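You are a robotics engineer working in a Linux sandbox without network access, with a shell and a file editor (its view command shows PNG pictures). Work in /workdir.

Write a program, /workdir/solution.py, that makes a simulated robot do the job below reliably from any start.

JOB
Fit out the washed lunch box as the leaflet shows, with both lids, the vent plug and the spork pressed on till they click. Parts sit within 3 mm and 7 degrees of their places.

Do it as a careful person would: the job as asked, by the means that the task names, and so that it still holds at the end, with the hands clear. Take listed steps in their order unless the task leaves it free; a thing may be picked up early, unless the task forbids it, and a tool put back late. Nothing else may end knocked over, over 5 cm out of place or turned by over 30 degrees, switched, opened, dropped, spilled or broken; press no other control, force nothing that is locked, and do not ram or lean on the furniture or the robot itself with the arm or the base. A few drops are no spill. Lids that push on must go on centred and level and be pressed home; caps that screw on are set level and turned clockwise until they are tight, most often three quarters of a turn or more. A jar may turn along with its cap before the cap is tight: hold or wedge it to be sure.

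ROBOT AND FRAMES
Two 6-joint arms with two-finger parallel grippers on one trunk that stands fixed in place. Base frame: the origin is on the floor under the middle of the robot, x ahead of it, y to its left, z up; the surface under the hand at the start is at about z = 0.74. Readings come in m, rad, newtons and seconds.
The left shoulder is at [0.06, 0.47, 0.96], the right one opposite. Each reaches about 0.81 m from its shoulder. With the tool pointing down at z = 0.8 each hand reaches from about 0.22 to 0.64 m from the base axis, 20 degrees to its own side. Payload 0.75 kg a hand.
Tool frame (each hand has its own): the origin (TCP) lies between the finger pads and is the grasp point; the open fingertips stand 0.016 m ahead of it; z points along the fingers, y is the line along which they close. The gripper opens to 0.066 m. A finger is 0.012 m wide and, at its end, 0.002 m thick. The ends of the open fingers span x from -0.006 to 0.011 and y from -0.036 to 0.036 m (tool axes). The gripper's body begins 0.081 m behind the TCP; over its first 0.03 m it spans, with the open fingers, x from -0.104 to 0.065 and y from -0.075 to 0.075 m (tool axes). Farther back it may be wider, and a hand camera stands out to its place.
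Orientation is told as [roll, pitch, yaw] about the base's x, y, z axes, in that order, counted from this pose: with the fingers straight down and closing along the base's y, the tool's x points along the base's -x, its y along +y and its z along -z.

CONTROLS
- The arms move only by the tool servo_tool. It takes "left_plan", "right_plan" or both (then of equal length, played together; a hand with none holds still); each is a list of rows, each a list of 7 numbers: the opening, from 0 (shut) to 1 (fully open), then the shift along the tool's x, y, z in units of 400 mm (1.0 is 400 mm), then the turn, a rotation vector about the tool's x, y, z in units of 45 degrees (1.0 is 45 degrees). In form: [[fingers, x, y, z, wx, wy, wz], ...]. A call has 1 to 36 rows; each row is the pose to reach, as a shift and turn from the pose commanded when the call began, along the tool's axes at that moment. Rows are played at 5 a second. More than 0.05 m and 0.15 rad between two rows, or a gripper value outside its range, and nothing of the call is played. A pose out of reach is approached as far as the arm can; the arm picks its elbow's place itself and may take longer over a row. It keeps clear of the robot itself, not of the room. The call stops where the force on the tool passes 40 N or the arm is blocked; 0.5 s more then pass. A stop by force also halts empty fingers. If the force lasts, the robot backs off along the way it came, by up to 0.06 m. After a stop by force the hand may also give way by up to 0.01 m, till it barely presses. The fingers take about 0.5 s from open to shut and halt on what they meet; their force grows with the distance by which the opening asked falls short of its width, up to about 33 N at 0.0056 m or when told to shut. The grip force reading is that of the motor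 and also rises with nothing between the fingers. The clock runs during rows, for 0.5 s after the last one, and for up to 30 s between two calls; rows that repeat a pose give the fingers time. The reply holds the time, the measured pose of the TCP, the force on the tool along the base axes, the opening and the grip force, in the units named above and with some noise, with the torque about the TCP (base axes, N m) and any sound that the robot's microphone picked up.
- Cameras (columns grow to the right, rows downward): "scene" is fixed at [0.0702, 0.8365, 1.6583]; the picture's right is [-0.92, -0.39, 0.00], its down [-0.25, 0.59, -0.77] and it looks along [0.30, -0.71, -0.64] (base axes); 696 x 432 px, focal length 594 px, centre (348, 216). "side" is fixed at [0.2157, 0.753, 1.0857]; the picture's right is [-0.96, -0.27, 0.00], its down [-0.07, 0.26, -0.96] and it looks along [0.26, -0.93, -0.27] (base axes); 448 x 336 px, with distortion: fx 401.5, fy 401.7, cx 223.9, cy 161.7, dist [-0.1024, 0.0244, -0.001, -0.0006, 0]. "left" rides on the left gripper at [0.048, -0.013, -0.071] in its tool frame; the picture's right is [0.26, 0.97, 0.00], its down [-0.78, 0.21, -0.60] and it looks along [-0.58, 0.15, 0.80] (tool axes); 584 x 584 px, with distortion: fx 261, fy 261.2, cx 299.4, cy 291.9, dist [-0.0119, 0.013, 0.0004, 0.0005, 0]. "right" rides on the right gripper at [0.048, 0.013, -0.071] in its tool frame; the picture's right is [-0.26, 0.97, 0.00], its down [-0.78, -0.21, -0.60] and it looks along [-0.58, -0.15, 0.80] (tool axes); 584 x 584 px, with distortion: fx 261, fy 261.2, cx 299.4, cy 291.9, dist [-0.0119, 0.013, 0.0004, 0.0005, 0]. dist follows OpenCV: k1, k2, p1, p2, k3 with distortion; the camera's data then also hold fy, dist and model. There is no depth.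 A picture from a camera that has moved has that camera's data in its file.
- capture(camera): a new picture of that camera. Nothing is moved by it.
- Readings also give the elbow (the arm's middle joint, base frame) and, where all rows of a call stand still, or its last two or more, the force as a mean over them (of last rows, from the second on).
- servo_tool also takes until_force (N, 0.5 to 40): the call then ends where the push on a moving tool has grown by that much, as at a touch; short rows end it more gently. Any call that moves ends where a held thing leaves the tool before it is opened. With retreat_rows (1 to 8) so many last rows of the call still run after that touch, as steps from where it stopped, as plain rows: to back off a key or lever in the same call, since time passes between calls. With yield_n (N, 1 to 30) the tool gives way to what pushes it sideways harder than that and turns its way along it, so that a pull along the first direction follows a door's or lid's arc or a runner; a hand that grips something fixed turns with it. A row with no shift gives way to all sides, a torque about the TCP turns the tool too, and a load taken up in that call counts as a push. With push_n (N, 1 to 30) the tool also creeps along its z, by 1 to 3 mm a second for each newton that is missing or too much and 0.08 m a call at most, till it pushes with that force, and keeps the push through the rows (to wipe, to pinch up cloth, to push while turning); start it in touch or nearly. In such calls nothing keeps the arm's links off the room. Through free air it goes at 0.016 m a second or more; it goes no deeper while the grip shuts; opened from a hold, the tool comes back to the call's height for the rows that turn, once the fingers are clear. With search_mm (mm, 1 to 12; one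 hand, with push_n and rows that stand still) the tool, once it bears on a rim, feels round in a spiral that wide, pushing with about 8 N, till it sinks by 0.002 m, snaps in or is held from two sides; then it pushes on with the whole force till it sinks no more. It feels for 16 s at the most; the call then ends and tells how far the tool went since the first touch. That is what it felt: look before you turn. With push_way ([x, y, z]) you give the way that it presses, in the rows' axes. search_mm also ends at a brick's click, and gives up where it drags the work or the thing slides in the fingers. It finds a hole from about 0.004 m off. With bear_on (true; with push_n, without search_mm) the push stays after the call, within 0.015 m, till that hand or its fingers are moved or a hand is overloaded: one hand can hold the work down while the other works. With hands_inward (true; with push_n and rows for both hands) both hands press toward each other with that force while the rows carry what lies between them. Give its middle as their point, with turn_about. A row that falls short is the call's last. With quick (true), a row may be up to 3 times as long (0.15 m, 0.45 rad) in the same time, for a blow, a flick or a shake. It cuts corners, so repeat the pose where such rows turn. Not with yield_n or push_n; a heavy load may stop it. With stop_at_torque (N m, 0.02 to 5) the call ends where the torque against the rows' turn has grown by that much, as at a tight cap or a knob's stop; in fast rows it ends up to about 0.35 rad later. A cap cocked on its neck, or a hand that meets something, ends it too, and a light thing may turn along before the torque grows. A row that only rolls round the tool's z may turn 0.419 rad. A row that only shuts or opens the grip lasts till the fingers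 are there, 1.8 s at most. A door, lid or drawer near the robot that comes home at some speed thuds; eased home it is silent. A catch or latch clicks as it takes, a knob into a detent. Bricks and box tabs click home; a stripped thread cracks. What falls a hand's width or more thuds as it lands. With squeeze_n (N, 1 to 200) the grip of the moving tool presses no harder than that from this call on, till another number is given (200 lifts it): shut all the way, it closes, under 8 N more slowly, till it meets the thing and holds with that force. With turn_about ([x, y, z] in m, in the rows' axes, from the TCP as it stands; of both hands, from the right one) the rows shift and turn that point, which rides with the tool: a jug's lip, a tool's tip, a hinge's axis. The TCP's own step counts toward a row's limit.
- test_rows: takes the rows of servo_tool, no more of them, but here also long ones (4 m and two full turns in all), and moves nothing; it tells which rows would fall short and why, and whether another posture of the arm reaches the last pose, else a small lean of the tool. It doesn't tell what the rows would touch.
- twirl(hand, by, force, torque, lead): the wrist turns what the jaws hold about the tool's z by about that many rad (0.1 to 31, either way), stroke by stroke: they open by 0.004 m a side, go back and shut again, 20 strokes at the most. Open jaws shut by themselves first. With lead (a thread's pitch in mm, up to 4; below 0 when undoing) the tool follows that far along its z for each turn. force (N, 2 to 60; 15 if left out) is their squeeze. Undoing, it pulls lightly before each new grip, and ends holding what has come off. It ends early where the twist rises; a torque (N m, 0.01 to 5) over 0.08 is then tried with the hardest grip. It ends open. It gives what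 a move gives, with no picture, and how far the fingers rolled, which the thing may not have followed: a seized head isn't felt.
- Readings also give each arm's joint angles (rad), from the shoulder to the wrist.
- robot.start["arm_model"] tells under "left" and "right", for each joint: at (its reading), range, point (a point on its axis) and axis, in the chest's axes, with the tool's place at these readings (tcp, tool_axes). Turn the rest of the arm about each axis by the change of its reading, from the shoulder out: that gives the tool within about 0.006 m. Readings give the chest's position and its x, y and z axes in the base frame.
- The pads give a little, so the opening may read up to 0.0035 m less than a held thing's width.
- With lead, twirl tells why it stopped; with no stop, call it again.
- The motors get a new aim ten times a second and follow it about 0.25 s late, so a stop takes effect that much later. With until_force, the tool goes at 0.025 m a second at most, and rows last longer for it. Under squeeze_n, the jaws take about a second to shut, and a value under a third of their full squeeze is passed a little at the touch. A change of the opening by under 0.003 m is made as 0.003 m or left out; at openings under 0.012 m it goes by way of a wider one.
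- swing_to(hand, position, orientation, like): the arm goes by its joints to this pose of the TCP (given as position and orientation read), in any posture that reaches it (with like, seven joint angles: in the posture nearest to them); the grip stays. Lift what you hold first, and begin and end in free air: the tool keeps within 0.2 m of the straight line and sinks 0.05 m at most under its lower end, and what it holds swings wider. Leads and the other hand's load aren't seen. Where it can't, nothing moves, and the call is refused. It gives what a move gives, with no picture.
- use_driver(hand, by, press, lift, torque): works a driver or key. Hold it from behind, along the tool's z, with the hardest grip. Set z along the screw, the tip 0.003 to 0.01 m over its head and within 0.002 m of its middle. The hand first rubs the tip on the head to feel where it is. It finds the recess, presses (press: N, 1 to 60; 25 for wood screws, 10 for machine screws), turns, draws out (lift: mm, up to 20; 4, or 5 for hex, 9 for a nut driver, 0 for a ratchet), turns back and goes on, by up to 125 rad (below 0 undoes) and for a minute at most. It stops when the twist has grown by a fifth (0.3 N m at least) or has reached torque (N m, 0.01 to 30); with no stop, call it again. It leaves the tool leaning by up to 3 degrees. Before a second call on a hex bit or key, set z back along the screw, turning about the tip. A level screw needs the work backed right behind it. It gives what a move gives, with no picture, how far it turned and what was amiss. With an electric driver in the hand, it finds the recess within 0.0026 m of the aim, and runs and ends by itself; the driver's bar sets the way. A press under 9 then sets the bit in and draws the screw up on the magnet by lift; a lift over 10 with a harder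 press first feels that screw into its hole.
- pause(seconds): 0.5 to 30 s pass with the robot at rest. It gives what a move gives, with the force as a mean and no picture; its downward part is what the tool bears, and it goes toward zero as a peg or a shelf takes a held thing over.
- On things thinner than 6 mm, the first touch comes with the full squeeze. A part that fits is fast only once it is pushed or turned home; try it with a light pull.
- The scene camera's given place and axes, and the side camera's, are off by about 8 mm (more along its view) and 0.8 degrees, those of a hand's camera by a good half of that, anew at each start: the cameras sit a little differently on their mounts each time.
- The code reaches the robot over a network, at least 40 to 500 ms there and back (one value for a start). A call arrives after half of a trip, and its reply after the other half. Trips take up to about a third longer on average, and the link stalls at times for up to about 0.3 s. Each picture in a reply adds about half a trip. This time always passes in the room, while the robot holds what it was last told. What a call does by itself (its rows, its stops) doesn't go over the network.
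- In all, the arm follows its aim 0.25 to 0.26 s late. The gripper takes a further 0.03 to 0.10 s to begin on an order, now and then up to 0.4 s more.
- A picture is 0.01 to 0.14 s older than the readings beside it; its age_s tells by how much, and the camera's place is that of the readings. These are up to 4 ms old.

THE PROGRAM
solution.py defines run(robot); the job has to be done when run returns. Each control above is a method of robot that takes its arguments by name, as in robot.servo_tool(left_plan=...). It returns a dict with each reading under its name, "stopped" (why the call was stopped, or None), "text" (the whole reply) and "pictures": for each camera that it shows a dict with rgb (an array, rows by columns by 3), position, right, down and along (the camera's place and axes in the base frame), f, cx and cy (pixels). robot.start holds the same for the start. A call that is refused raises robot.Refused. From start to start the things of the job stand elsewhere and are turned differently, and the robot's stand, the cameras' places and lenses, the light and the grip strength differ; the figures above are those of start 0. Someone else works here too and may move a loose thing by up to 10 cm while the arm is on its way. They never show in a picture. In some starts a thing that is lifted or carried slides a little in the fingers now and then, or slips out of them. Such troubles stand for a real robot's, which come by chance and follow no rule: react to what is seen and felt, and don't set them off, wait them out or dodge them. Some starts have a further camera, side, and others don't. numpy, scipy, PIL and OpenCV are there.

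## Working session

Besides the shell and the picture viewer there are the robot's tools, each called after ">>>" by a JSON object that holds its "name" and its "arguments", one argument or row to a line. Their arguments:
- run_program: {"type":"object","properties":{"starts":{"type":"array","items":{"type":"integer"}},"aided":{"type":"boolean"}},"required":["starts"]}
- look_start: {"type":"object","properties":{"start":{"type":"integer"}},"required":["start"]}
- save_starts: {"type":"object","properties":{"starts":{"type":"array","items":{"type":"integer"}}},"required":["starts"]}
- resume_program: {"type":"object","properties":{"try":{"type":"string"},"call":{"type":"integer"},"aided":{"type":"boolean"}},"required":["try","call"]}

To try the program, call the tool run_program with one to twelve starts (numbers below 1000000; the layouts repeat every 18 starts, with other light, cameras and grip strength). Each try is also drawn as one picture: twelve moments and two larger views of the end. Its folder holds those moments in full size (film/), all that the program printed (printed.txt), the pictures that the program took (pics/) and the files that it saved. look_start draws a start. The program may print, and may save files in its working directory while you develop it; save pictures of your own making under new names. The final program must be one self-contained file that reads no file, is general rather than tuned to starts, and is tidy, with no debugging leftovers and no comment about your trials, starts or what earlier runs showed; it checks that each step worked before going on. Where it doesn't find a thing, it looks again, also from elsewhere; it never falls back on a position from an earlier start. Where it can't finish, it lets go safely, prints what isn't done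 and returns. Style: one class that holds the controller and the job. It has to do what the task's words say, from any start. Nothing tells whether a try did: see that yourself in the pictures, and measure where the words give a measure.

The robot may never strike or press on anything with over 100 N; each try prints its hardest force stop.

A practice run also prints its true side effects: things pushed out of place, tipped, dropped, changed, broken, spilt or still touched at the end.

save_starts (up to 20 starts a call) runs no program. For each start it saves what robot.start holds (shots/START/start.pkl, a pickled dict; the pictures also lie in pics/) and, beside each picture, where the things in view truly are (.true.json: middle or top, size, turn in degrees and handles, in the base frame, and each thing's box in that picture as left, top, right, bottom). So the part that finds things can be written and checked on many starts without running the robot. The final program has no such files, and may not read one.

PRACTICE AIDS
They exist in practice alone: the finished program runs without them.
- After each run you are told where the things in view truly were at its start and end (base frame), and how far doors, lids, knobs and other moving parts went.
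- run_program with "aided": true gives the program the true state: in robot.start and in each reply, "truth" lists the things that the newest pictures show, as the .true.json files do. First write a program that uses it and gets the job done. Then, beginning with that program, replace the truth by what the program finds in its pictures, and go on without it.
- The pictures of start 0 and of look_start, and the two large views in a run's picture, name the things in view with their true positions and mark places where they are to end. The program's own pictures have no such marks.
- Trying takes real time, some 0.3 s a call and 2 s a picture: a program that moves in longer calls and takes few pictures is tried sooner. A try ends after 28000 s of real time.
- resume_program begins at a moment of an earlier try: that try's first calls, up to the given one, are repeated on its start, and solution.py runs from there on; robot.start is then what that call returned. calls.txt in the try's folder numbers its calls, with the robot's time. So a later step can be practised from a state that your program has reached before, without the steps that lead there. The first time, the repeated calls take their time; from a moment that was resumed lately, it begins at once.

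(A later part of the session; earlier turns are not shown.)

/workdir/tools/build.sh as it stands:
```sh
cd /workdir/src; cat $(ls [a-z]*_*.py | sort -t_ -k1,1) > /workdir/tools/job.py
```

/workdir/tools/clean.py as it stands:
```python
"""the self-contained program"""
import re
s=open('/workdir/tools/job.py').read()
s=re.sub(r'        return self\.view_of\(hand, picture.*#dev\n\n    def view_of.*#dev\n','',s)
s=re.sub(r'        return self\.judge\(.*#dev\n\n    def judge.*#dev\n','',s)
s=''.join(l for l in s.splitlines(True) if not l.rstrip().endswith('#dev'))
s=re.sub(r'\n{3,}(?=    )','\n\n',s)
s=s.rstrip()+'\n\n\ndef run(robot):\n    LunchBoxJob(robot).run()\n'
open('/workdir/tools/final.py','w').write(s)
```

```bash
cd /workdir/tools; sh build.sh; python clean.py; python unused.py; awk 'length>120' final.py; wc final.py; sed -n 1,420p final.py
```

```text
unused fn __init__
long lines []
  2139  14405 119706 final.py
"""Fit out the lunch box as its leaflet shows.

Poses are 4 x 4 matrices in metres. The shapes of the things are given in millimetres, in frames
at the middle of their undersides. The hand cameras fit these shapes to the pictures; the same
fits tell how far the arms truly are from their readings.
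"""
from copy import copy
from types import SimpleNamespace

import cv2
import numpy as np
from numpy.linalg import inv, norm
from scipy.optimize import least_squares
from scipy.spatial.distance import cdist

MM = 0.001
DEG = np.pi / 180
TABLE = 0.74
FALLEN = 25 * DEG       # a part that leans more has fallen over
HANDS = ("left", "right")

# ---------------------------------------------------------------- geometry


def turn(vector):
    """Rotation matrices of rotation vectors."""
    vector = np.asarray(vector, float)
    angle = norm(vector, axis=-1)[..., None, None]
    cross = np.cross(np.eye(3), vector[..., None, :])
    return (np.eye(3) + np.sinc(angle / np.pi) * cross
            + 0.5 * np.sinc(angle / (2 * np.pi)) ** 2 * cross @ cross)


def turn_of(matrix):
    """Rotation vector of a rotation by less than half a turn."""
    axis = 0.5 * (matrix[[2, 0, 1], [1, 2, 0]] - matrix[[1, 2, 0], [2, 0, 1]])
    return axis / np.sinc(np.arctan2(norm(axis), 0.5 * (np.trace(matrix) - 1)) / np.pi)


def about(axis, angle):
    """Rotation about the x (0), y (1) or z (2) axis."""
    return turn(np.multiply.outer(angle, np.eye(3)[axis]))


def frame(rotation=np.eye(3), position=(0, 0, 0)):
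    shape = np.broadcast_shapes(np.shape(rotation)[:-2], np.shape(position)[:-1])
    pose = np.zeros(shape + (4, 4))
    pose[..., :3, :3], pose[..., :3, 3], pose[..., 3, 3] = rotation, position, 1
    return pose


def level(x, y, z=TABLE, yaw=0.0):
    return frame(about(2, yaw), np.stack(np.broadcast_arrays(x, y, z), -1))


def tipped(axis, *degrees):
    """Poses that are turned by these angles about the x (0) or y (1) axis."""
    return frame(about(axis, np.array(degrees) * DEG))


def nudge(step):
    """Pose of a shift and a rotation vector."""
    return frame(turn(step[3:]), step[:3])


def step_of(pose):
    return np.r_[pose[:3, 3], turn_of(pose[:3, :3])]


def raised(pose, height):
    return frame(position=(0, 0, height)) @ pose


def apply(pose, points):
    return points @ np.swapaxes(pose[..., :3, :3], -1, -2) + pose[..., None, :3, 3]


def yaw_of(pose):
    return np.arctan2(pose[..., 1, 0], pose[..., 0, 0])


def lean_of(pose):
    return np.arccos(np.clip(pose[..., 2, 2], -1, 1))


def flatten(pose, z=None):
    return level(pose[0, 3], pose[1, 3], pose[2, 3] if z is None else z, yaw_of(pose))


def wrap(angle):
    return (angle + np.pi) % (2 * np.pi) - np.pi


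def ramp(value, low, high):
    return np.clip((value - low) / (high - low), 0, 1)


# ---------------------------------------------------------------- arms

SHOULDER = {"left": np.array([0.06, 0.47, 0.96]), "right": np.array([0.06, -0.47, 0.96])}
UPPER_ARM, UPPER_BEND, FOREARM, WRIST_TO_TOOL = np.hypot(0.3, 0.06), np.arctan2(0.06, 0.3), 0.3, 0.1997
JOINT_LOW = np.array([-1.6, -1.1, 0.42, -1.7, 0.25, -2.75])
JOINT_HIGH = np.array([1.6, 1.195, 3.0, 1.7, 2.1, 2.75])
STIFFNESS = np.array([80.0, 390, 320, 45, 105, 50])
CORRECTION = np.array([4, 0.01, 0.01, 5, 6, 10]) / 1000
DOWN = np.diag([-1.0, 1, -1])
FULL_OPENING = 0.066
PAD = np.array([0.0034, 0, 0.016])      # middle of the fingertips in the tool frame


def tool_pose(hand, joints):
    """Waist, shoulder, elbow, forearm roll, wrist pitch and tool roll to the tool's pose."""
    q = np.moveaxis(joints, -1, 0)
    waist = about(2, q[0])
    forearm = waist @ about(1, q[1] + q[2])
    tool = forearm @ about(2, q[3]) @ about(1, q[4]) @ about(2, q[5])
    upper = waist @ about(1, q[1] + UPPER_BEND)
    return frame(tool, SHOULDER[hand] + UPPER_ARM * upper[..., 2] + FOREARM * forearm[..., 2]
                 + WRIST_TO_TOOL * tool[..., 2])


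def joints_of(hand, pose):
    """Inverse of tool_pose; out of reach the elbow comes out nearly straight."""
    x, y, z = np.moveaxis(pose[..., :3, 3] - WRIST_TO_TOOL * pose[..., :3, 2] - SHOULDER[hand], -1, 0)
    bend = (x * x + y * y + z * z - UPPER_ARM ** 2 - FOREARM ** 2) / (2 * UPPER_ARM * FOREARM)
    waist, elbow = np.arctan2(y, x), np.arccos(np.clip(bend, -1, 0.98))
    shoulder = (np.arctan2(np.hypot(x, y), z)
                - np.arctan2(FOREARM * np.sin(elbow), UPPER_ARM + FOREARM * np.cos(elbow)))
    wrist = about(1, -shoulder - elbow) @ about(2, -waist) @ pose[..., :3, :3]
    return np.stack([waist, shoulder - UPPER_BEND, elbow + UPPER_BEND,
                     np.arctan2(wrist[..., 1, 2], wrist[..., 0, 2]), lean_of(wrist),
                     np.arctan2(wrist[..., 2, 1], -wrist[..., 2, 0])], -1)


def jacobian(hand, joints, point):
    """Shift of a point of the tool, and its turn, by each joint."""
    pose, moved = tool_pose(hand, joints), tool_pose(hand, joints + 1e-6 * np.eye(6))
    return np.array([np.r_[(each - pose)[:3] @ np.r_[point, 1], turn_of(each[:3, :3] @ pose[:3, :3].T)]
                     for each in moved]).T / 1e-6


def pointing(yaw, lean=0.0, toward=0.0):
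    """Tool down and turned by yaw, with the fingertips then leant toward an azimuth."""
    return about(2, toward) @ about(1, -lean) @ about(2, yaw - toward) @ DOWN


def finger(opening, side, part):
    """Corners of a finger's tapered end, or of its root, in the tool frame."""
    sections = {"end": ((16, -1.6, 8.3, 0, 1.8), (-24, -15.4, 16.6, 3.6, 18.4)),
                "shank": ((-24, -15.4, 16.6, 1, 18.4), (-45, -21, 22, 1, 26)),
                "root": ((-33, 10, 19, 0, 21), (-40, 10, 25, 0, 23), (-47, -21, 28, 0, 26),
                         (-62, -21, 28, 0, 34))}[part]
    return np.array([(x * MM, side * (opening / 2 + y * MM), z * MM) for z, x0, x1, y0, y1 in sections
                     for x in (x0, x1) for y in (y0, y1)])


def grid(x, y, z):
    return np.stack(np.meshgrid(x, y, z), -1).reshape(-1, 3) * MM


GRIPPER_BODY = np.vstack([grid(np.linspace(-104, 65, 10), np.linspace(-75, 75, 9), -81),
                          grid((45, 65), (-30, -10, 10, 30), -60), grid((-104, 65), (-75, 0, 75), (-111, -135))])


def gripper(opening):
    """Points on the gripper's underside, too close for a wall to pass between them, and how much room each needs."""
    points = np.concatenate([np.linspace(*finger(opening, side, part).reshape(2, 4, 3), count)
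                             for side in (-1, 1) for part, count in (("end", 14), ("shank", 7))])
    points = np.linspace(points[..., :2, :], points[..., 2:, :], 3).reshape(-1, 3)
    return np.vstack([points, GRIPPER_BODY]), np.r_[np.zeros(len(points)), np.full(len(GRIPPER_BODY), 0.008)]


def gap_between(giver, taker):
    """How far two grippers at these poses stay apart when one passes a divider to the other."""
    (first, first_room), (second, second_room) = gripper(0.044), gripper(0.034)
    return (cdist(apply(giver, first), apply(taker, second)) - first_room[:, None] - second_room).min()


# ---------------------------------------------------------------- shapes

# hue, its tolerance (degrees), and the saturations between which a pixel comes to count
COLOURS = {"teal": (180, 18, 0.1, 0.5), "pale teal": (176, 26, 0.09, 0.2),
           "green": (72, 16, 0.4, 0.6), "yellow": (44, 7.5, 0.55, 0.7),
           "blue": (215, 14, 0.25, 0.45), "red": (5, 9, 0.35, 0.55),
           "orange": (24, 9, 0.5, 0.66), "wood": (31, 9, 0.25, 0.4), "pink": (343, 12, 0.17, 0.32)}


def circle(radius, z, x=0, y=0):
    angle = np.linspace(0, 2 * np.pi, 40, endpoint=False)
    return np.c_[x + radius * np.cos(angle), y + radius * np.sin(angle), np.full(40, z)] * MM


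def rounded(half_x, half_y, radius, z, x=0, y=0):
    angle = (np.arange(4)[:, None] + np.linspace(0, 1, 5)).ravel() * np.pi / 2
    corner = np.repeat([(1, 1), (-1, 1), (-1, -1), (1, -1)], 5, 0) * (half_x - radius, half_y - radius)
    return np.c_[corner + radius * np.c_[np.cos(angle), np.sin(angle)] + (x, y), np.full(20, z)] * MM


def pillow(half_x, half_y, radius, low, high, x=0):
    """A block with all its edges rounded."""
    return np.vstack([rounded(half_x - radius * (1 - c), half_y - radius * (1 - c), radius * c, z, x)
                      for c, s in ((1, 0), (0.87, 0.5), (0.5, 0.87), (0.02, 1))
                      for z in (low + radius * (1 - s), high - radius * (1 - s))])


def block(x, y, z):
    """Corners of a block from its ranges."""
    return np.array([(a, b, c) for a in x for b in y for c in z], float) * MM


def lump(colour, *points):
    """A convex piece, seen by its outline."""
    return SimpleNamespace(colour=colour, points=np.vstack(points), inner=False, facing=1, opens=0)


def inlay(colour, *points):
    """A convex piece that is seen within the thing's outline."""
    return SimpleNamespace(colour=colour, points=np.vstack(points), inner=True, facing=1, opens=0)


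def hole(colour, *points, opens=0):
    """An opening, seen by the colour round it; a cup's shows only from the way along z that it opens."""
    return SimpleNamespace(colour=colour, points=np.vstack(points), inner=True, facing=-1, opens=opens)


def shape(pieces, solids, symmetry, glass=(), fallen=None):
    """Solids are blocks that hide and obstruct, glass only obstructs; symmetry is the least turn
    that changes nothing. A thing may show other pieces when it has fallen over."""
    bounds = np.array([(solid.min(0), solid.max(0)) for solid in (*solids, *glass)])
    turns = frame(about(2, np.arange(0, 360, symmetry or 15) * DEG))
    return SimpleNamespace(pieces=pieces, fallen=fallen or pieces, solids=bounds, opaque=bounds[:len(solids)],
                           symmetry=symmetry, turns=turns, size=bounds[:, 1].max(0) - bounds[:, 0].min(0))


def divider(colour, half, *ribs):
    plate = block((-half, half), (-1.5, 1.5), (0, 36))
    tab = np.vstack([block((-17, 17), (-1.5, 1.5), (36,)), block((-13, 13), (-1.5, 1.5), (48,))])
    return shape([lump(colour, piece) for piece in (plate, tab, *ribs)], [plate, tab, *ribs],
                 360 if ribs else 180)


SHAPES = {
    "box": shape(
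        [lump("teal", rounded(93, 59, 9.8, 60), rounded(93, 59, 9.5, 4.8)),
         hole("teal", circle(23.2, 11.8, 49, -29), circle(23.2, 4, 49, -29))],
        [block((-93, 93), y, (0, 60)) for y in ((-59, -56.5), (56.5, 59))]
        + [block(x, (-59, 59), (0, 60)) for x in ((-93, -90.5), (90.5, 93))]
        + [block((2, 14), y, (0, 45)) for y in ((-57, -50), (50, 57))] + [block((84, 91), (-6, 6), (0, 45))], 360),
    "pot": shape([lump("white", circle(19, 40)), hole("white", circle(16, 40))],
                 [block((-19, 19), (-19, 19), (0, 40))], 0,
                 fallen=[lump("bright", circle(19, 0), circle(19, 40)), hole("bright", circle(16, 40), opens=1)]),
    "pot lid": shape([lump("red", circle(22.5, 0), circle(22.5, 12))],
                     [block((-21, 21), (-21, 21), (0, 12))], 0,
                     fallen=[lump("red", circle(22.5, 0), circle(22.5, 12)),
                             hole("bright", circle(19.7, 0), opens=-1)]),
    "long divider": divider("green", 55.5, block((-4.5, 4.5), (-7.5, -1.5), (0, 36))),
    "short divider": divider("yellow", 39.5),
    "ice pack": shape([lump("blue", pillow(21, 47, 4, 0, 22))], [block((-21, 21), (-47, 47), (0, 22))], 180),
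    "lid": shape(
        [lump("teal", rounded(36, 6.9, 3.5, 11.5), pillow(36, 6.9, 3.7, 26, 34)),
         lump("teal", circle(10, 10, 0, 36), circle(10, 18.4, 0, 36))]
        + [lump("teal", block((x - 4.9, x + 4.9), (-36 + 7.6 * side, -36 + 10 * side), (10, 16.2)))
           for x in (-48, 8) for side in (-1, 1)]
        + [lump("teal", block((71.2 * side, 74 * side), (-43, -29), (10, 16))) for side in (-1, 1)]
        + [lump("pale teal", block((-80, 80), (51.1 * side, 55.6 * side), (5.8,))) for side in (-1, 1)]
        + [lump("pale teal", block((85.1 * side, 89.6 * side), (-46, 46), (5.8,))) for side in (-1, 1)],
        [block((-36, 36), (-7, 7), (10, 34)), block((-7, 7), (29, 43), (10, 18))], 360,
        glass=[block((-95, 95), (-61, 61), (6, 10))]),
    "plug": shape([lump("pink", circle(10, 8.7), circle(10, 20)),
                   lump("pink", circle(3.5, 0), circle(5.5, 2), circle(5.5, 9))],
                  [block((-10, 10), (-10, 10), (9, 20))], 0),
    "spork": shape(
        [lump("orange", pillow(48.3, 6.4, 3.1, 4.8, 11.5, -21.7)),
         lump("orange", *(block((x,), (-y, y), z) for x, y, z in (
             (24.3, 6.5, (0, 7.3)), (38, 14.6, (1,)), (51, 15.9, (3.5,)), (70, 12.2, (2.5,)))))],
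        [block((-70, 25), (-6.4, 6.4), (5, 11)), block((25, 70), (-16, 16), (0, 6))], 360),
    "rack": shape([lump("wood", block((-62, 62), (-45, 45), (0, 10)))],
                  [block((-62, 62), (-45, 45), (0, 10))], 180,
                  glass=[block((x - 9, x + 9), (y - 8, y + 8), (10, 30)) for x in (-30, 30) for y in (-22, 22)]),
}
RING_TOP = [inlay("grey", circle(23.2, 11.8, 49, -29)), hole("grey", circle(20.9, 11.8, 49, -29))]
VEILED_BOX = [lump("tint", SHAPES["box"].pieces[0].points)]


def pieces_of(name, pose):
    return SHAPES[name].fallen if lean_of(pose) > FALLEN else SHAPES[name].pieces


def pinches(*spots, most=45):
    """Tool poses that pinch a thing at (x, y, z), closing across a yaw, with every lean up to the most."""
    leans = np.arange(-most, most + 1, 5) * DEG
    return np.concatenate([frame(pointing(yaw * DEG, leans, yaw * DEG), np.array(spot) * MM)
                           for *spot, yaw in spots]) @ frame(position=(0, 0, 0.003) - PAD)


def handling(width, gap, release, *spots, most=45):
    """How wide a thing is at its grips, and how much wider the fingers open to take it and to let it go.
    Rests are the tilts at which it is set down after a fall, the most wanted first."""
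    return SimpleNamespace(width=width * MM, gap=gap * MM, release=release * MM, sink=0,
                           grips=pinches(*spots, most=most), rests=tipped(0, 0, 90, 180)[:, None])


def by_the_edges(*places):
    """Grips across the height of a divider that lies on either face, at these places along it.
    The fingers sink on till they touch what it lies on."""
    how = handling(36, 12, 8, (0, 0, 3, 0), (0, 0, 3, 180), most=35)
    how.sink, how.rests = 6 * MM, [tipped(0, 90, -90)]
    how.grips = np.concatenate([frame(about(0, face * DEG), np.array((side * x, 0, 18)) * MM) @ how.grips
                                for x in places for side in (-1, 1) for face in (-90, 90)])
    return how


def by_the_faces():
    """Grips across the thickness of the ice pack when it lies on a long side. It is set down leaning,
    and sinks onto its underside."""
    how = handling(22, 10, 28, (0, 0, 0, 90), *((0, y, 4, 90) for y in (-28, 28)))
    how.grips, how.rests = frame(about(1, -90 * DEG), (-11 * MM, 0, 11 * MM)) @ how.grips, [tipped(1, 52)]
    return how


def by_head_or_ends():
    """Grips on the plug across its head, and from end to end."""
    how = handling(20, 16, 8, (0, 0, 13, 90), most=180)
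    ends = frame(about(0, 90 * DEG), (0, 0, 10 * MM)) @ pinches((0, 0, 0, 0), (0, 0, 0, 180), most=0)
    how.grips = np.concatenate([how.grips, ends])
    return how


HANDLING = {
    "box": handling(2.5, 16, 9, *((x, y, 44, yaw) for x in (-40, -16, 34) for y in (-57.8, 57.8) for yaw in (0, 180)),
                    *((x, y, 44, yaw) for x, y in ((-91.8, 0), (91.8, 26)) for yaw in (-90, 90))),
    "pot": handling(38, 16, 8, (0, 0, 26, 0)),
    "pot lid": handling(45, 14, 8, (0, 0, 5.5, 0)),
    "long divider": handling(9, 16, 8, (0, -3, 27, 0), (0, -3, 27, 180)),
    "short divider": handling(3, 16, 9, (0, 0, 35, 0)),
    "ice pack": handling(42, 14, 5, (0, 0, 12, 90)),
    "lid": handling(14, 16, 10, (0, 0, 18, 0), (0, 0, 18, 180)),
    "plug": handling(20, 16, 8, (0, 0, 14, 0)),
    "spork": handling(13, 14, 8, (-14, 0, 6.5, 0), (-14, 0, 6.5, 180)),
}
# for the parts that can fall over
RIGHTING = {"long divider": by_the_edges(30, 44), "short divider": by_the_edges(28),
            "pot": handling(38, 16, 8, (0, 0, 20, 90), most=180),
            "pot lid": handling(45, 14, 8, (0, 0, 6, 90), most=180),
            "ice pack": handling(42, 9, 8, *((0, y, 11, 90) for y in (0, -28, 28)), most=180),
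            "plug": by_head_or_ends()}
ON_ITS_SIDE = by_the_faces()
SQUARE_TILTS = np.concatenate([tipped(0, 0, 90, 180, 270), tipped(1, 90, 270)])
# the tilts that are tried for them in the pictures
TILTS = {**dict.fromkeys(RIGHTING, tipped(0, *range(0, 181, 30))), "long divider": tipped(0, *range(0, 360, 30)),
         "ice pack": np.concatenate([tipped(0, 0, 30, 60, 90), tipped(1, 30, 60, 90)])}


def resting(name, tilt):
    """A tilted part with its middle over the origin and its lowest point at that height."""
    corners = apply(tilt, np.vstack([piece.points for piece in SHAPES[name].fallen]))
    low, high = corners.min(0), corners.max(0)
    return frame(position=-np.r_[(low + high)[:2] / 2, low[2]]) @ tilt


def seat(host, x, y, z, yaw, stops, within, skew=0, drop=0, clicks=False):
    """A part's place in its host; the heights above it at which it is lined up, and under which it
    has entered. A part as long as its gap passes the rim skewed. One for whose grip there is no room
    is let go in its guides, and drops."""
    return SimpleNamespace(host=host, pose=level(x * MM, y * MM, z * MM, yaw * DEG), stops=np.array(stops) * MM,
                           within=within * MM, skew=skew * DEG, drop=drop * MM, clicks=clicks)


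def presses(x, top, every):
    """Tool poses, every so many degrees round, whose fingertips first touch a part's top at x."""
    tools = pinches(*((x, 0, top, yaw) for yaw in range(90, 450, every)))
    return tools @ frame(position=np.outer(np.sign(tools[:, 2, 0].round(3)), (5 * MM, 0, 0)) - (0, 0, 3 * MM))


# in the leaflet's order
SEATS = {
    "pot": seat("box", 49, -29, 4, 0, (66, 16), 6.5),
    "pot lid": seat("pot", 0, 0, 32, 0, (35, 16), 4, clicks=True),
    "long divider": seat("box", 8, 0, 4, 90, (64, 51), 18, skew=16, drop=9),
    "short divider": seat("box", 50, 0, 4, 0, (64, 52), 22, skew=20, drop=13),
    "ice pack": seat("box", -43, 0, 4, 0, (66, 18), 4),
    "lid": seat("box", 0, 0, 54.5, 0, (45, 14), 4, clicks=True),
    "plug": seat("lid", 0, 36, 10, 0, (30, 14), 7.2, clicks=True),
    "spork": seat("lid", 0, -36, 10, 0, (30, 15), 6.5, clicks=True),
}
PRESSING = {name: presses(x, top, every) for name, x, top, every in (
    ("pot lid", 0, 12, 30), ("long divider", 0, 48, 180), ("short divider", 0, 48, 180),
    ("lid", 0, 34, 30), ("plug", 0, 20, 30), ("spork", -14, 11.5, 90))}
DIVIDERS = ("long divider", "short divider")
SMALL_PARTS = ("pot", "pot lid", "ice pack", "plug")
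TIPPY_PARTS = (*DIVIDERS, "plug")       # they may fall over whenever they are let go
BULKY_PARTS = ("ice pack", "lid")       # over their places they hide the box, so it is first looked at from aside
VAGUE_PARTS = ("pot lid", "spork")      # in the hand, some of their outline fits badly even when they have not slid
ROW_UNITS = np.array([0.4] * 3 + [np.pi / 4] * 3)
MOUNT_SPREAD = np.array([3 * MM, 3 * MM, 7 * MM, 0.4 * DEG, 0.4 * DEG, 0.4 * DEG])
MOUNT_FLOOR = np.array([0.3 * MM, 0.3 * MM, 0.4 * MM, 0.12 * DEG, 0.12 * DEG, 0.12 * DEG])
ERROR_SPREAD = np.r_[np.array([1.2, 0.4, 0.4, 4, 2.5, 0.8]) * DEG, 6 * MM, 6 * MM, 4 * MM, MOUNT_SPREAD]
SIGHTING_FLOOR = np.array([0.4 * MM, 0.4 * MM, 0.4 * MM, 0.15 * DEG, 0.15 * DEG, 0.15 * DEG])
STANDING = np.array([10 * MM, 10 * MM, 0.7 * MM, 0.3 * DEG, 0.3 * DEG, 10 * DEG])
LOOSE = np.array([20 * MM, 20 * MM, 20 * MM, 5 * DEG, 5 * DEG, 10 * DEG])

FEET = {"long divider": (0.01,), "short divider": (0.01,), "spork": (0.012, 0)}
WORKSPACE = np.array([(0.2, -0.62), (0.74, 0.48)])
LEFT_BOUND, NEIGHBOURS_TOP = 0.38, 0.825        # beyond the bound stand things that do not belong to the job
CALIBRATION_VIEWS = ((0, 10, 0.2), (-80, 20, 0.2), (-140, 10, 0.24), (140, 25, 0.24), (70, 10, 0.2), (0, 35, 0.22))
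LOW_VIEWS = np.array([frame(pointing(yaw, 40 * DEG, yaw), about(2, yaw) @ (-back, 0, height))
                      for yaw in np.arange(0, 360, 20) * DEG for back, height in ((0.03, 0.045), (0.06, 0.08))])
SAFE_HEIGHT = 0.9
UPRIGHT = np.eye(3)
MEETINGS = np.array([frame(about(2, yaw * DEG) @ about(0, tilt * DEG), (x, y, 0.92))
                     for x in (0.28, 0.34, 0.4) for y in (-0.06, 0, 0.06)
                     for yaw in range(0, 360, 15) for tilt in (-54, -45, -36, 36, 45, 54)])
STAND_EDGE = np.array([0.185, 0.865])       # x and z of the upper front edge
LEAFLET_WIDTH, LEAFLET_SLOPE = 0.42, 0.4
PARKED = {hand: frame(pointing(0), (0.36, SHOULDER[hand][1], 1.02)) for hand in HANDS}
LIFT = 0.03
MOVED = 0.012       # two sightings of a thing that lies still are closer than this
ROOM = {"rack": 0.012, "lid": 0.012, "long divider": 0.012, "short divider": 0.012}
BLEEDING = 0.3
UNMOVED = np.array([1.5 * MM, 1.5 * MM, 0.7 * MM, 0.3 * DEG, 0.3 * DEG, 1 * DEG])
```

```bash
cd /workdir/tools; sed -n 420,920p final.py
```

```text
UNMOVED = np.array([1.5 * MM, 1.5 * MM, 0.7 * MM, 0.3 * DEG, 0.3 * DEG, 1 * DEG])
IN_HAND = np.array([0.4 * MM, 0.3 * MM, 0.3 * MM, 0.3 * DEG, 0.3 * DEG, 0.3 * DEG])
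GUIDED = np.array([0.7 * MM, 0.4 * MM, 1.0 * MM, 0.7 * DEG, 1.5 * DEG, 0.3 * DEG])
SEATED = np.array([1.5 * MM, 1.5 * MM, 0.5 * MM, 0.2 * DEG, 0.2 * DEG, 2 * DEG])
PICKED = np.array([1.2 * MM, 0.6 * MM, 0.8 * MM, 0.6 * DEG, 0.7 * DEG, 0.7 * DEG])
SLIPPED = np.array([1.0 * MM, 0.3 * MM, 1.0 * MM, 0.1 * DEG, 0.7 * DEG, 0.1 * DEG])
PASSED = np.array([2 * MM, 2 * MM, 2 * MM, 0.4 * DEG, 0.4 * DEG, 0.4 * DEG])


class LunchBoxJob:
    def __init__(self, robot):
        self.robot = robot
        self.reading = robot.start
        self.arms = {hand: self.new_arm(hand) for hand in HANDS}
        self.where = {}             # last known poses of the loose things
        self.lying = {}             # how they rest: their poses over a level frame on the table
        self.fitted = {}            # poses of the fitted parts in the box
        self.shaken = set()         # things that may have fallen over
        self.handling = dict(HANDLING)
        self.sightings = []         # poses of the box in the hand cameras, for the calibration
        self.snaps = 0              # clicks heard so far
        self.pushes = dict.fromkeys(SEATS, 0)       # how often each part was pressed since it was put in
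        self.clicked = set()        # parts that were heard to click home
        self.done = []              # parts that were seen to sit in their places
        self.mishaps = []           # poses of the tools at setbacks
        self.mapped, self.maps = None, {}       # the picture last searched for colours, and its colour maps
        self.leaflet = self.table_edge = self.rack_home = None

    def new_arm(self, hand):
        """Errors are 6 joint offsets, a shift of the shoulder and 6 of the camera's mount."""
        pose = self.read_pose(hand)
        return SimpleNamespace(
            aim=joints_of(hand, pose), adrift=True, goal=pose, opening=self.reading[hand + "_width"],
            held=None, grip=None, source=None, in_view=0,
            mount=inv(pose) @ self.picture_pose(self.robot.start["pictures"][hand]),
            cast=np.ones(3, np.float32), errors=np.zeros(15),
            mount_seen=np.zeros(6), mount_weight=np.diag(1 / MOUNT_SPREAD))

    # ------------------------------------------------------------ readings and true poses

    def read_pose(self, hand):
        roll, pitch, yaw = self.reading[hand + "_orientation"]
        return frame(about(2, yaw) @ about(1, pitch) @ about(0, roll) @ DOWN, self.reading[hand + "_position"])

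    @staticmethod
    def picture_pose(picture):
        u, _, v = np.linalg.svd(np.stack([picture["right"], picture["down"], picture["along"]], 1))
        return frame(u @ v, picture["position"])

    def true_pose(self, hand, joints, errors=None):
        errors = self.arms[hand].errors if errors is None else errors
        return frame(position=errors[6:9]) @ tool_pose(hand, joints + errors[:6])

    def joints_for(self, hand, pose):
        """The joint readings at which the tool truly has this pose."""
        errors = self.arms[hand].errors
        return joints_of(hand, frame(position=-errors[6:9]) @ pose) - errors[:6]

    def joints(self, hand):
        return joints_of(hand, self.read_pose(hand))

    def tool(self, hand):
        return self.true_pose(hand, self.joints(hand))

    def camera(self, view):
        arm = self.arms[view.hand]
        return self.true_pose(view.hand, view.joints) @ arm.mount @ nudge(arm.errors[9:])

    def slack(self, hand, pose):
        """How far the joints stay from their limits; negative out of reach."""
        joints = self.joints_for(hand, pose)
        return np.minimum(joints - JOINT_LOW, JOINT_HIGH - joints).min(-1)

    # ------------------------------------------------------------ motion

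    def play(self, hand, path, opening=None, **options):
        """Command a list of joint positions; tells whether it ran to its end."""
        arm = self.arms[hand]
        arm.opening = arm.opening if opening is None else opening
        for first in range(0, len(path), 36):
            batch = np.array(path[first:first + 36])
            rows = [[min(arm.opening / FULL_OPENING, 1.0), *(step_of(step) / ROW_UNITS).tolist()]
                    for step in inv(tool_pose(hand, arm.aim)) @ tool_pose(hand, batch)]
            self.reading = self.robot.servo_tool(**{hand + "_plan": rows}, **options)
            self.snaps += self.reading["text"].count("snap")
            arm.aim = batch[-1]
            if self.reading["stopped"]:
                for each in HANDS:
                    self.lose_aim(each)
                if arm.held and "left the tool" in self.reading["stopped"]:
                    raise RuntimeError(f"the {arm.held} slipped out of the fingers")
                return False
            if "out of reach" in self.reading["text"]:
                self.lose_aim(hand)
                return False
        return True

    def lose_aim(self, hand):
        """After a stop of either hand, or a row that fell short, the commanded pose can only be guessed."""
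        arm, now = self.arms[hand], self.joints(hand)
        arm.aim, arm.goal, arm.adrift = now - self.lag(hand, now, 0), self.tool(hand), True

    def anchor(self, hand):
        """Make sure of the commanded pose by an absolute move to it."""
        aim = tool_pose(hand, self.arms[hand].aim)
        tilt = aim[:3, :3] @ DOWN
        orientation = [np.arctan2(tilt[2, 1], tilt[2, 2]), -np.arcsin(tilt[2, 0]), yaw_of(tilt)]
        self.reading = self.robot.swing_to(hand=hand, position=aim[:3, 3].tolist(),
                                           orientation=[float(angle) for angle in orientation])
        self.arms[hand].adrift = False

    def follow(self, hand, waypoints, stride=0.04, **options):
        """Go through joint positions in rows that are short enough, and come to rest."""
        path = [self.arms[hand].aim]
        for waypoint in waypoints:
            line = tool_pose(hand, np.linspace(path[-1], waypoint, 9))
            steps = np.array([step_of(step) for step in inv(line[:-1]) @ line[1:]])
            rows = 8 * max(norm(steps[:, :3], axis=1).max() / stride, norm(steps[:, 3:], axis=1).max() / 0.135)
            path += list(np.linspace(path[-1], waypoint, int(rows) + 2)[1:])
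        return self.play(hand, path[1:] + path[-1:], **options)

    @staticmethod
    def lag(hand, joints, direction):
        """How far the joints trail their aims when they move this way; most where they lift the arm."""
        lever = norm(tool_pose(hand, joints)[:2, 3] - SHOULDER[hand][:2])
        return (np.array([0, 0.003 + 0.035 * lever, 0.008, 0, 0.002, 0])
                - np.sign(direction) * np.array([0.002, 0.005 + 0.019 * lever, 0.005, 0.002, 0.002, 0.002]))

    def move(self, hand, *goals):
        """Go by the joints through free air."""
        arm, waypoints = self.arms[hand], []
        last = self.joints(hand)
        lag = np.clip(last - arm.aim, self.lag(hand, last, 1), self.lag(hand, last, -1))
        for goal in goals:
            joints = self.joints_for(hand, goal)
            lag = lag + ramp(abs(joints - last), 0.002, 0.008) * (self.lag(hand, joints, joints - last) - lag)
            waypoints.append(joints - lag)
            last = joints
        arm.goal = goals[-1]
        if not self.follow(hand, waypoints) or norm(self.miss(hand)[:3]) > 0.045:
            self.lose_aim(hand)
            raise RuntimeError(f"the {hand} arm was held up on its way")
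        if arm.adrift:
            self.anchor(hand)

    def rise(self, hand, height, steer=0, axes=UPRIGHT):
        """Go straight up or down the last of the axes from where the tool is, taking up the joints' play first."""
        arm, now, tool = self.arms[hand], self.joints(hand), self.tool(hand)
        heights = np.linspace(0, height, 2 + int(abs(height) / 0.012))
        path = self.joints_for(hand, frame(position=np.outer(heights, axes[:, 2])) @ tool)
        way = np.sign(path[-1] - path[0]) * (abs(path[-1] - path[0]) > 0.002)
        play = way * np.maximum(way * (now - self.lag(hand, now, way) - arm.aim) - 0.002, 0)
        return self.follow(hand, arm.aim + steer + play + path[int(abs(play).max() < 0.005):] - path[0])

    def relax(self, hand):
        """Stop pushing, and stay."""
        arm, now = self.arms[hand], self.joints(hand)
        arm.goal = self.tool(hand)
        self.follow(hand, [now - self.lag(hand, now, 0)])

    def working_point(self, hand):
        """The middle of the held thing's underside, or else of the fingertips, in the tool frame."""
        arm = self.arms[hand]
        return inv(arm.grip)[:3, 3] if arm.held else PAD

    def miss(self, hand, axes=UPRIGHT):
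        """Shift of the working point and turn that would bring the tool to its goal, in these axes."""
        goal, tool = self.arms[hand].goal, self.tool(hand)
        shift = (goal - tool)[:3] @ np.r_[self.working_point(hand), 1]
        return np.r_[shift @ axes, turn_of(goal[:3, :3] @ tool[:3, :3].T) @ axes]

    def steering(self, hand, axes):
        """The step of the waist and the wrist, which have little play, that brings the tool over its goal."""
        weights = 1 / np.array([0.2 * MM, 0.2 * MM, np.inf, 0.8 * DEG, 0.8 * DEG, 0.2 * DEG])
        slopes = (weights[:, None] * np.kron(np.eye(2), axes.T)
                  @ jacobian(hand, self.joints(hand), self.working_point(hand)))
        miss = self.miss(hand, axes)
        step = np.linalg.solve(slopes.T @ slopes + np.diag(CORRECTION ** -2), slopes.T @ (weights * miss))
        return np.clip(step, -0.025, 0.025) * (0.6 + 0.4 * ramp(norm(miss[:2]), 1.5 * MM, 4 * MM))

    def lower(self, hand, goal, tolerance, stride=0.015, axes=UPRIGHT):
        """Come down the last of the axes onto a goal, steering on the way; false if the tool is held up."""
        arm, resting, behind = self.arms[hand], False, 0.0
        arm.goal, free = goal, min(self.reading[hand + "_wrist_force"] @ axes[:, 2], 3)
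        for _ in range(40):
            miss = self.miss(hand, axes)
            height, off = -miss[2], max(norm(miss[:2]), 0.1 * abs(miss[5])) / tolerance
            if height > 0.002 and off < 1.3 + height / 0.006:
                step = min(stride, max(height - 0.006, 0.003), height - 0.0005)
                if not self.rise(hand, -step, self.steering(hand, axes), axes):
                    return False
                short = step - height - self.miss(hand, axes)[2]
                force = self.reading[hand + "_wrist_force"] @ axes[:, 2]
                resting, behind = False, max(0.0, 0.8 * behind + short)
                if behind > 0.008 or (behind > 0.0025 and force > free + 4):
                    return False
                free = force if behind < 0.001 else free
            elif off > 1:
                now, step = self.joints(hand), self.steering(hand, axes)
                step[1:3] = 0 if resting else (now - self.lag(hand, now, 0) - arm.aim)[1:3]
                self.follow(hand, [arm.aim + step])
                resting, tolerance = True, 1.08 * tolerance
            else:
                break
        return True

    def approach(self, hand, goal, tolerance, stride=0.015):
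        """Get over a goal through free air, and come down onto it."""
        self.arms[hand].goal = goal
        miss = self.miss(hand)
        if norm(miss[:2]) > 0.005 or norm(miss[3:]) > 2.5 * DEG or miss[2] > 0.003:
            self.move(hand, self.within_reach(hand, raised(goal, max(0.01, -miss[2]))))
        return self.lower(hand, goal, tolerance, stride)

    def set_opening(self, hand, opening, **options):
        self.play(hand, [self.arms[hand].aim] * 2, opening, **options)
        return self.reading[hand + "_width"]

    # ------------------------------------------------------------ pictures

    def look(self, hand):
        """A white-balanced picture of the hand's camera, with the fingers masked."""
        picture = self.robot.capture(camera=hand)["pictures"][hand]
        opening = self.reading[hand + "_width"]
        image = picture["rgb"].astype(np.float32)
        grey = image[::4, ::4].reshape(-1, 3)
        grey = grey[(np.ptp(grey, axis=1) < 0.25 * grey.max(1)) & (grey.min(1) > 40) & (grey.max(1) < 230)]
        if len(grey) > 2500:
            self.arms[hand].cast = np.median(grey / grey.mean(1, keepdims=True), 0)
        image = cv2.GaussianBlur(image / self.arms[hand].cast, (0, 0), 0.7)
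        view = SimpleNamespace(
            hand=hand, image=image, hsv=cv2.cvtColor(image, cv2.COLOR_RGB2HSV), opening=opening,
            joints=self.joints(hand),
            focal=np.array([picture["f"], picture.get("fy", picture["f"])]),
            centre=np.array([picture["cx"], picture["cy"]]) - 0.5, distortion=picture.get("dist", np.zeros(5)))
        self.mask_fingers(view)
        return view

    def mask_fingers(self, view):
        arm = self.arms[view.hand]
        seen_from = inv(arm.mount @ nudge(arm.errors[9:]))
        fingers = [apply(seen_from, finger(view.opening, side, part))
                   for side in (-1, 1) for part in ("end", "shank", "root")]
        view.fingers = cv2.dilate(self.paint(view, fingers), np.ones((7, 7), np.uint8))

    @staticmethod
    def project(view, points):
        """Pixels of points in the camera's frame."""
        x, y = np.moveaxis(points[..., :2] / np.maximum(points[..., 2:], 0.004), -1, 0)
        k1, k2, p1, p2, k3 = view.distortion
        square = np.minimum(x * x + y * y, 3)
        radial = 1 + square * (k1 + square * (k2 + square * k3))
        return view.centre + view.focal * np.stack([x * radial + 2 * p1 * x * y + p2 * (square + 2 * x * x),
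                                                    y * radial + 2 * p2 * x * y + p1 * (square + 2 * y * y)], -1)

    def ground(self, view, pixels, height):
        """Where the rays of these pixels meet a level plane."""
        camera = self.camera(view)
        rays = np.c_[(pixels - view.centre) / view.focal, np.ones(len(pixels))]
        for _ in range(2):
            rays[:, :2] += (pixels - self.project(view, rays)) / view.focal
        rays = rays @ camera[:3, :3].T
        return camera[:3, 3] + rays * ((height - camera[2, 3]) / np.minimum(rays[:, 2:], -0.05))

    def paint(self, view, lumps):
        """Mask of convex point sets in the camera's frame."""
        mask = np.zeros(view.image.shape[:2], np.uint8)
        for points in lumps:
            corners = np.round(8 * self.project(view, points)).astype(np.int32)
            cv2.fillConvexPoly(mask, cv2.convexHull(corners), 1, shift=3)
        return mask

    @staticmethod
    def sample(image, pixels):
        pixels = pixels.astype(np.float32).reshape(len(pixels), -1, 2)
        return cv2.remap(image, pixels, None, cv2.INTER_LINEAR, borderMode=cv2.BORDER_REPLICATE)

    def colour_map(self, view, colour, lenient=False):
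        """How well each pixel has this colour, from 0 to 1; lenient takes in shaded and blurred pixels."""
        if view is not self.mapped:
            self.mapped, self.maps = view, {}
        if (colour, lenient) not in self.maps:
            hue, saturation, value = cv2.split(view.hsv)
            if colour == "white":
                around = cv2.morphologyEx(value, cv2.MORPH_OPEN, np.ones((13, 13), np.uint8))
                match = ramp(saturation, 0.33, 0.23) * (1 if lenient else ramp(value / (around + 5), 1.1, 1.4))
            elif colour == "bright":
                around = cv2.medianBlur(np.uint8(np.minimum(value, 255)), 201)
                match = ramp(saturation, 0.33, 0.23) * ramp(value / (around + 5.0), 1.15, 1.5)
            else:
                middle, tolerance, pale, full = COLOURS[colour]
                more, less = (12, 0.7) if lenient else (0, 1)
                match = (ramp(abs((hue - middle + 180) % 360 - 180) - more, 1.3 * tolerance, 0.7 * tolerance)
                         * ramp(saturation, less * pale, less * full) * ramp(saturation * value, 4, 9))
            self.maps[colour, lenient] = match.astype(np.float32)
        return self.maps[colour, lenient]

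    # ------------------------------------------------------------ fitting shapes to pictures

    def outline(self, view, points, seen_from):
        """Points every few pixels along a convex piece's outline, their pixels and outward normals."""
        local = apply(seen_from, points)
        hull = cv2.convexHull(np.float32(1000 * local[:, :2] / np.maximum(local[:, 2:], 0.004)), returnPoints=False)
        corners = points[np.r_[hull[:, 0], hull[0]]]
        length = norm(np.diff(np.clip(self.project(view, apply(seen_from, corners)), -600, 1200), axis=0), axis=1)
        marks = np.r_[0, np.cumsum(length)]
        along = np.arange(1.5, marks[-1], 3.0)
        index = np.searchsorted(marks, along) - 1
        edge = corners[index + 1] - corners[index]
        spots = corners[index] + edge * ((along - marks[index]) / length[index])[:, None]
        pixels = self.project(view, apply(seen_from, spots))
        tangent = self.project(view, apply(seen_from, spots + 0.01 * edge)) - pixels
        normals = tangent[:, ::-1] * (1, -1) / (norm(tangent, axis=1, keepdims=True) + 1e-12)
        inside = ((pixels > 5) & (pixels < np.array(view.image.shape[1::-1]) - 6)).all(1)
        inside &= apply(seen_from, spots)[:, 2] > 0.01
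        return spots[inside], pixels[inside], normals[inside]

    def scene(self):
        """Poses of all things, the held ones too."""
        held = {arm.held: self.tool(hand) @ inv(arm.grip) for hand, arm in self.arms.items() if arm.held}
        things = {**self.where, **held}
        return {**things, **{name: things["box"] @ pose for name, pose in self.fitted.items()}}

    @staticmethod
    def hidden(eye, points, scene):
        """Which points lie behind a solid; a solid does not hide its own surface."""
        behind = np.zeros(len(points), bool)
        for name, pose in scene.items():
            low, high = SHAPES[name].opaque[:, None, 0] - MM, SHAPES[name].opaque[:, None, 1] + MM
            start, ends = apply(inv(pose), eye[None]), apply(inv(pose), points)
            near, far = (low - start) / (ends - start + 1e-12), (high - start) / (ends - start + 1e-12)
            enters, leaves = np.minimum(near, far).max(-1), np.maximum(near, far).min(-1)
            behind |= ((enters < leaves) & (leaves > 0) & (leaves < 1)).any(0)
        return behind

    def find_edges(self, view, pixels, normals, colour, reach):
        """How far along each normal the colour ends, to a fraction of a pixel; nan where it does not."""
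        steps = np.arange(-reach - 3, reach + 3.1, 0.5)
        line = pixels[:, None] + normals[:, None] * steps[:, None]
        profile, offsets, rows = self.sample(view.image, line), steps[6:-6], np.arange(len(pixels))
        closeness = np.exp(-0.5 * (offsets / reach) ** 2)

        def drop(values):
            return values[:, 4:-8] - values[:, 8:-4]

        if colour in COLOURS:
            match = sum(self.sample(self.colour_map(view, colour, lenient), line) for lenient in (False, True))
            score, least = (match[:, 1:-11] + match[:, 3:-9] - match[:, 9:-3] - match[:, 11:-1]) / 2, 0.35
            best = np.argmax(score * closeness, 1)
            contrast = profile[rows, best + 1] - profile[rows, best + 11]
            slope = drop(np.einsum("nkc,nc->nk", profile, contrast - contrast.mean(1, keepdims=True)))
        else:
            shade = profile.mean(-1) + 15
            slope, least = -drop(shade) / shade[:, 6:-6], 0.06
            if colour in ("white", "bright"):
                slope = np.max([-slope, 0.6 * slope, -drop(self.sample(view.hsv[..., 1].copy(), line))], 0)
            elif colour == "grey":
                slope, least = drop(profile[..., 0]) / (profile[:, 6:-6, 0] + 8), 0.12
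            elif colour == "tint":
                slope, least = drop(profile @ (-1, 0.5, 0.5) / shade), 0.012
            score, best = slope, np.argmax(slope * closeness, 1)
        peak = np.argmax(np.where(abs(offsets - offsets[best, None]) < 1.6, slope, -np.inf), 1)
        peak = np.clip(peak, 1, len(offsets) - 2)
        before, top, after = (slope[rows, peak + k] for k in (-1, 0, 1))
        curvature = np.minimum(before - 2 * top + after, -1e-9)
        offset = offsets[peak] + 0.5 * np.clip(0.5 * (before - after) / curvature, -1, 1)
        return np.where(score[rows, best] > least, offset, np.nan)

    def match(self, view, pieces, pose, reach, scene):
        """Visible outline points of the pieces, the edges found for them, and their normals.
        A thing of the scene that has no pose is the one that is being fitted; it can hide its inner pieces."""
        camera = self.camera(view)
        seen_from, found = inv(camera) @ pose, [np.zeros((0, 7))]
        lumps = [apply(seen_from, piece.points) for piece in pieces if not piece.inner]
        body = self.paint(view, lumps).astype(np.float32)
        for piece in pieces:
            spots, pixels, normals = self.outline(view, piece.points, seen_from)
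            sight = inv(seen_from)[:3, 3] - piece.points.mean(0)
            if not piece.colour or not len(spots) or (piece.opens and piece.opens * sight[2] < 0.25 * norm(sight)):
                continue
            screens = {name: pose if own is None else own for name, own in scene.items()
                       if own is not None or piece.inner}
            clear = ~self.hidden(camera[:3, 3], apply(pose, spots), screens)
            if piece.colour != "dark":
                clear &= self.sample(view.fingers, pixels)[:, 0] == 0
            if not piece.inner:
                clear &= self.sample(body, pixels + 2.5 * normals)[:, 0] < 0.5
            spots, pixels, normals = spots[clear], pixels[clear], normals[clear] * piece.facing
            if len(spots):
                edges = pixels + normals * self.find_edges(view, pixels, normals, piece.colour, reach)[:, None]
                found.append(np.c_[spots, edges, normals])
        return np.split(np.vstack(found), [3, 5], axis=1)

    def fit_pieces(self, view, pieces, pose, spread, scene, pivot=None, reaches=(8, 4, 2.5, 2.5)):
        """Refine a pose on the picture's edges. Spread is how far it may be off along and about the
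        pivot's axes; a seventh unknown is how far the colour bleeds over the outline. Support is the
        share of the visible outline that agrees with the result."""
        pivot = flatten(pose) if pivot is None else pivot
        seen_from, inner = inv(self.camera(view)) @ pivot, inv(pivot) @ pose
        step, spread = np.zeros(7), np.r_[spread, BLEEDING]
        for reach in reaches:
            spots, edges, normals = self.match(view, pieces, pivot @ nudge(step[:6]) @ inner, reach, scene)
            for _ in range(4):
                steps = step + 1e-6 * np.eye(8, 7, -1)
                trials = np.array([seen_from @ nudge(each[:6]) @ inner for each in steps])
                misses = ((self.project(view, apply(trials, spots)) - edges) * normals).sum(-1) + steps[:, 6:]
                miss, slopes = np.nan_to_num(misses[0], nan=99), np.nan_to_num(misses[1:] - misses[0]) / 1e-6
                weight = 1 / (1 + (miss / max(0.7, reach / 3)) ** 2) ** 2
                weight /= 0.25 * max(1, weight.sum() / 60)
                information = slopes * weight @ slopes.T + np.diag(spread ** -2)
                step = step - np.linalg.solve(information, slopes @ (weight * miss) + step / spread ** 2)
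                step[6] = np.clip(step[6], -2.5 * BLEEDING, 2.5 * BLEEDING)
        count, covariance = int((abs(miss) < 1.1).sum()), inv(information)[:6, :6]
        fit = SimpleNamespace(pose=pivot @ nudge(step[:6]) @ inner, covariance=covariance,
                              doubt=np.sqrt(np.diag(covariance)), count=count, support=count / (len(miss) + 2),
                              step=step[:6])
        fit.merit = count * fit.support - 0.25 * np.sum((step / spread) ** 2)
        return fit

    def fit(self, view, name, pose, spread=STANDING, **options):
        """Fit a thing's shape. The ring in the box is fitted by its top while the pot is brought to it,
        as its wall then mirrors the floor, and is left out once the pot stands in it."""
        pieces = pieces_of(name, pose)
        if name == "box" and (self.fitted or self.arms[view.hand].held == "pot"):
            pieces = pieces[:1] + ([] if self.fitted else RING_TOP)
        return self.fit_pieces(view, pieces, pose, spread, {**self.scene(), name: None}, **options)

    def slide_over(self, view, name, pose, radius):
        """Shift a thing's silhouette over the picture; returns the best score and pose."""
        seen_from, pieces = inv(self.camera(view)) @ pose, pieces_of(name, pose)
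        colour = pieces[0].colour
        lumps = [apply(seen_from, piece.points) for piece in pieces if not piece.inner and piece.colour == colour]
        body = self.paint(view, lumps)
        x, y, width, height = cv2.boundingRect(cv2.dilate(body, np.ones((9, 9), np.uint8)))
        if body.sum() < 30:
            return 0, pose
        holes = [apply(seen_from, piece.points) for piece in pieces if piece.inner and not piece.opens]
        body = (body & ~self.paint(view, holes))[y:y + height, x:x + width]
        template = (1.7 * body - 0.7 * cv2.dilate(body, np.ones((7, 7), np.uint8))).astype(np.float32)
        centre = pieces[0].points.mean(0, keepdims=True)
        middle = apply(seen_from, centre)
        pad = int(np.clip(radius * view.focal[0] / max(middle[0, 2], 0.03), 3, 80))
        evidence = np.pad((2 * ramp(self.colour_map(view, colour), 0.1, 0.6) - 1) * (1 - view.fingers), pad)
        scores = cv2.matchTemplate(evidence[y:y + height + 2 * pad, x:x + width + 2 * pad], template, cv2.TM_CCORR)
        _, score, _, corner = cv2.minMaxLoc(scores)
        pixel = self.project(view, middle)
        start, end = self.ground(view, np.vstack([pixel, pixel + np.array(corner) - pad]), apply(pose, centre)[0, 2])
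        return score / abs(template).sum(), frame(position=end - start) @ pose

    def search(self, view, name, pose, radius, yaws=(0,), spread=STANDING):
        """Fit a thing that may be off by this radius and by these turns."""
        guesses = [self.slide_over(view, name, pose @ frame(about(2, yaw)), radius) for yaw in yaws]
        best = self.slide_over(view, name, max(guesses, key=lambda guess: guess[0])[1], radius / 3)[1]
        return max((self.fit(view, name, guess, spread) for guess in (pose, best)), key=lambda fit: fit.merit)

    # ------------------------------------------------------------ calibration

    def calibrate_camera(self, views):
        """Tell where the camera sits on its mount from the outlines of the open fingers."""
        arm, opening = self.arms[views[0].hand], views[0].opening
        view = SimpleNamespace(**{**vars(views[0]), "image": np.mean([view.image for view in views], 0)})
        ends = [lump("dark", finger(opening, side, "end")) for side in (-1, 1)]
        shanks = [lump(None, finger(opening, side, "shank")) for side in (-1, 1)]
        seen_from, camera = inv(arm.mount), self.camera(view)
        spots, _, normals = map(np.vstack, zip(*(self.outline(view, end.points, seen_from) for end in ends)))
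        spots, normals = spots[spots[:, 2] > -0.018][::2], normals[spots[:, 2] > -0.018][::2]
        shifts = np.mgrid[-8:9, -8:9, -18:19:2].reshape(3, -1).T * MM
        pixels, shade = self.project(view, apply(seen_from, spots) - shifts[:, None]), view.image.mean(-1)
        contrast = self.sample(shade, pixels + 2.5 * normals) - self.sample(shade, pixels - 2.5 * normals)
        tool = camera @ frame(position=-shifts[np.clip(contrast, -20, 20).mean(1).argmax()]) @ seen_from
        fit = self.fit_pieces(view, ends + shanks, tool, MOUNT_SPREAD, {}, pivot=camera, reaches=(4, 3, 2.5))
        if fit.support > 0.55:
            arm.mount_weight = np.linalg.cholesky(inv(fit.covariance + np.diag(MOUNT_FLOOR ** 2))).T
            arm.mount_seen = arm.errors[9:] = step_of(seen_from @ inv(fit.pose) @ camera)
        for view in views:
            self.mask_fingers(view)

    def note_box(self, view, fit):
        """Keep a good sighting of the box on the table for the calibration."""
        if fit.support > 0.6 and fit.count > 80:
            self.sightings.append(SimpleNamespace(
                hand=view.hand, joints=view.joints, box=inv(self.camera(view)) @ fit.pose,
                doubt=np.hypot(2 * fit.doubt, SIGHTING_FLOOR)))

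    def calibrate(self):
        """Find the arms' errors: in every sighting the box stands level on the table, and from one
        sighting to the next it stays where it is, unless somebody has moved it."""
        seen = self.sightings
        if not seen:
            return
        joints, boxes, doubt = (np.array([getattr(s, key) for s in seen]) for key in ("joints", "box", "doubt"))
        link_doubt = np.hypot(doubt[1:], doubt[:-1])[:, [0, 1, 5]]

        def misses(scaled):
            poses, priors = np.zeros_like(boxes), []
            for hand, errors in zip(HANDS, scaled.reshape(2, -1) * ERROR_SPREAD):
                arm, own = self.arms[hand], np.array([s.hand == hand for s in seen])
                poses[own] = self.true_pose(hand, joints[own], errors) @ arm.mount @ nudge(errors[9:]) @ boxes[own]
                priors += [errors[:9] / ERROR_SPREAD[:9], arm.mount_weight @ (errors[9:] - arm.mount_seen)]
            unlevel = np.c_[poses[:, 2, 3] - TABLE, poses[:, 2, 1], poses[:, 2, 0]] / doubt[:, 2:5]
            moves = inv(poses[:-1]) @ poses[1:]
```

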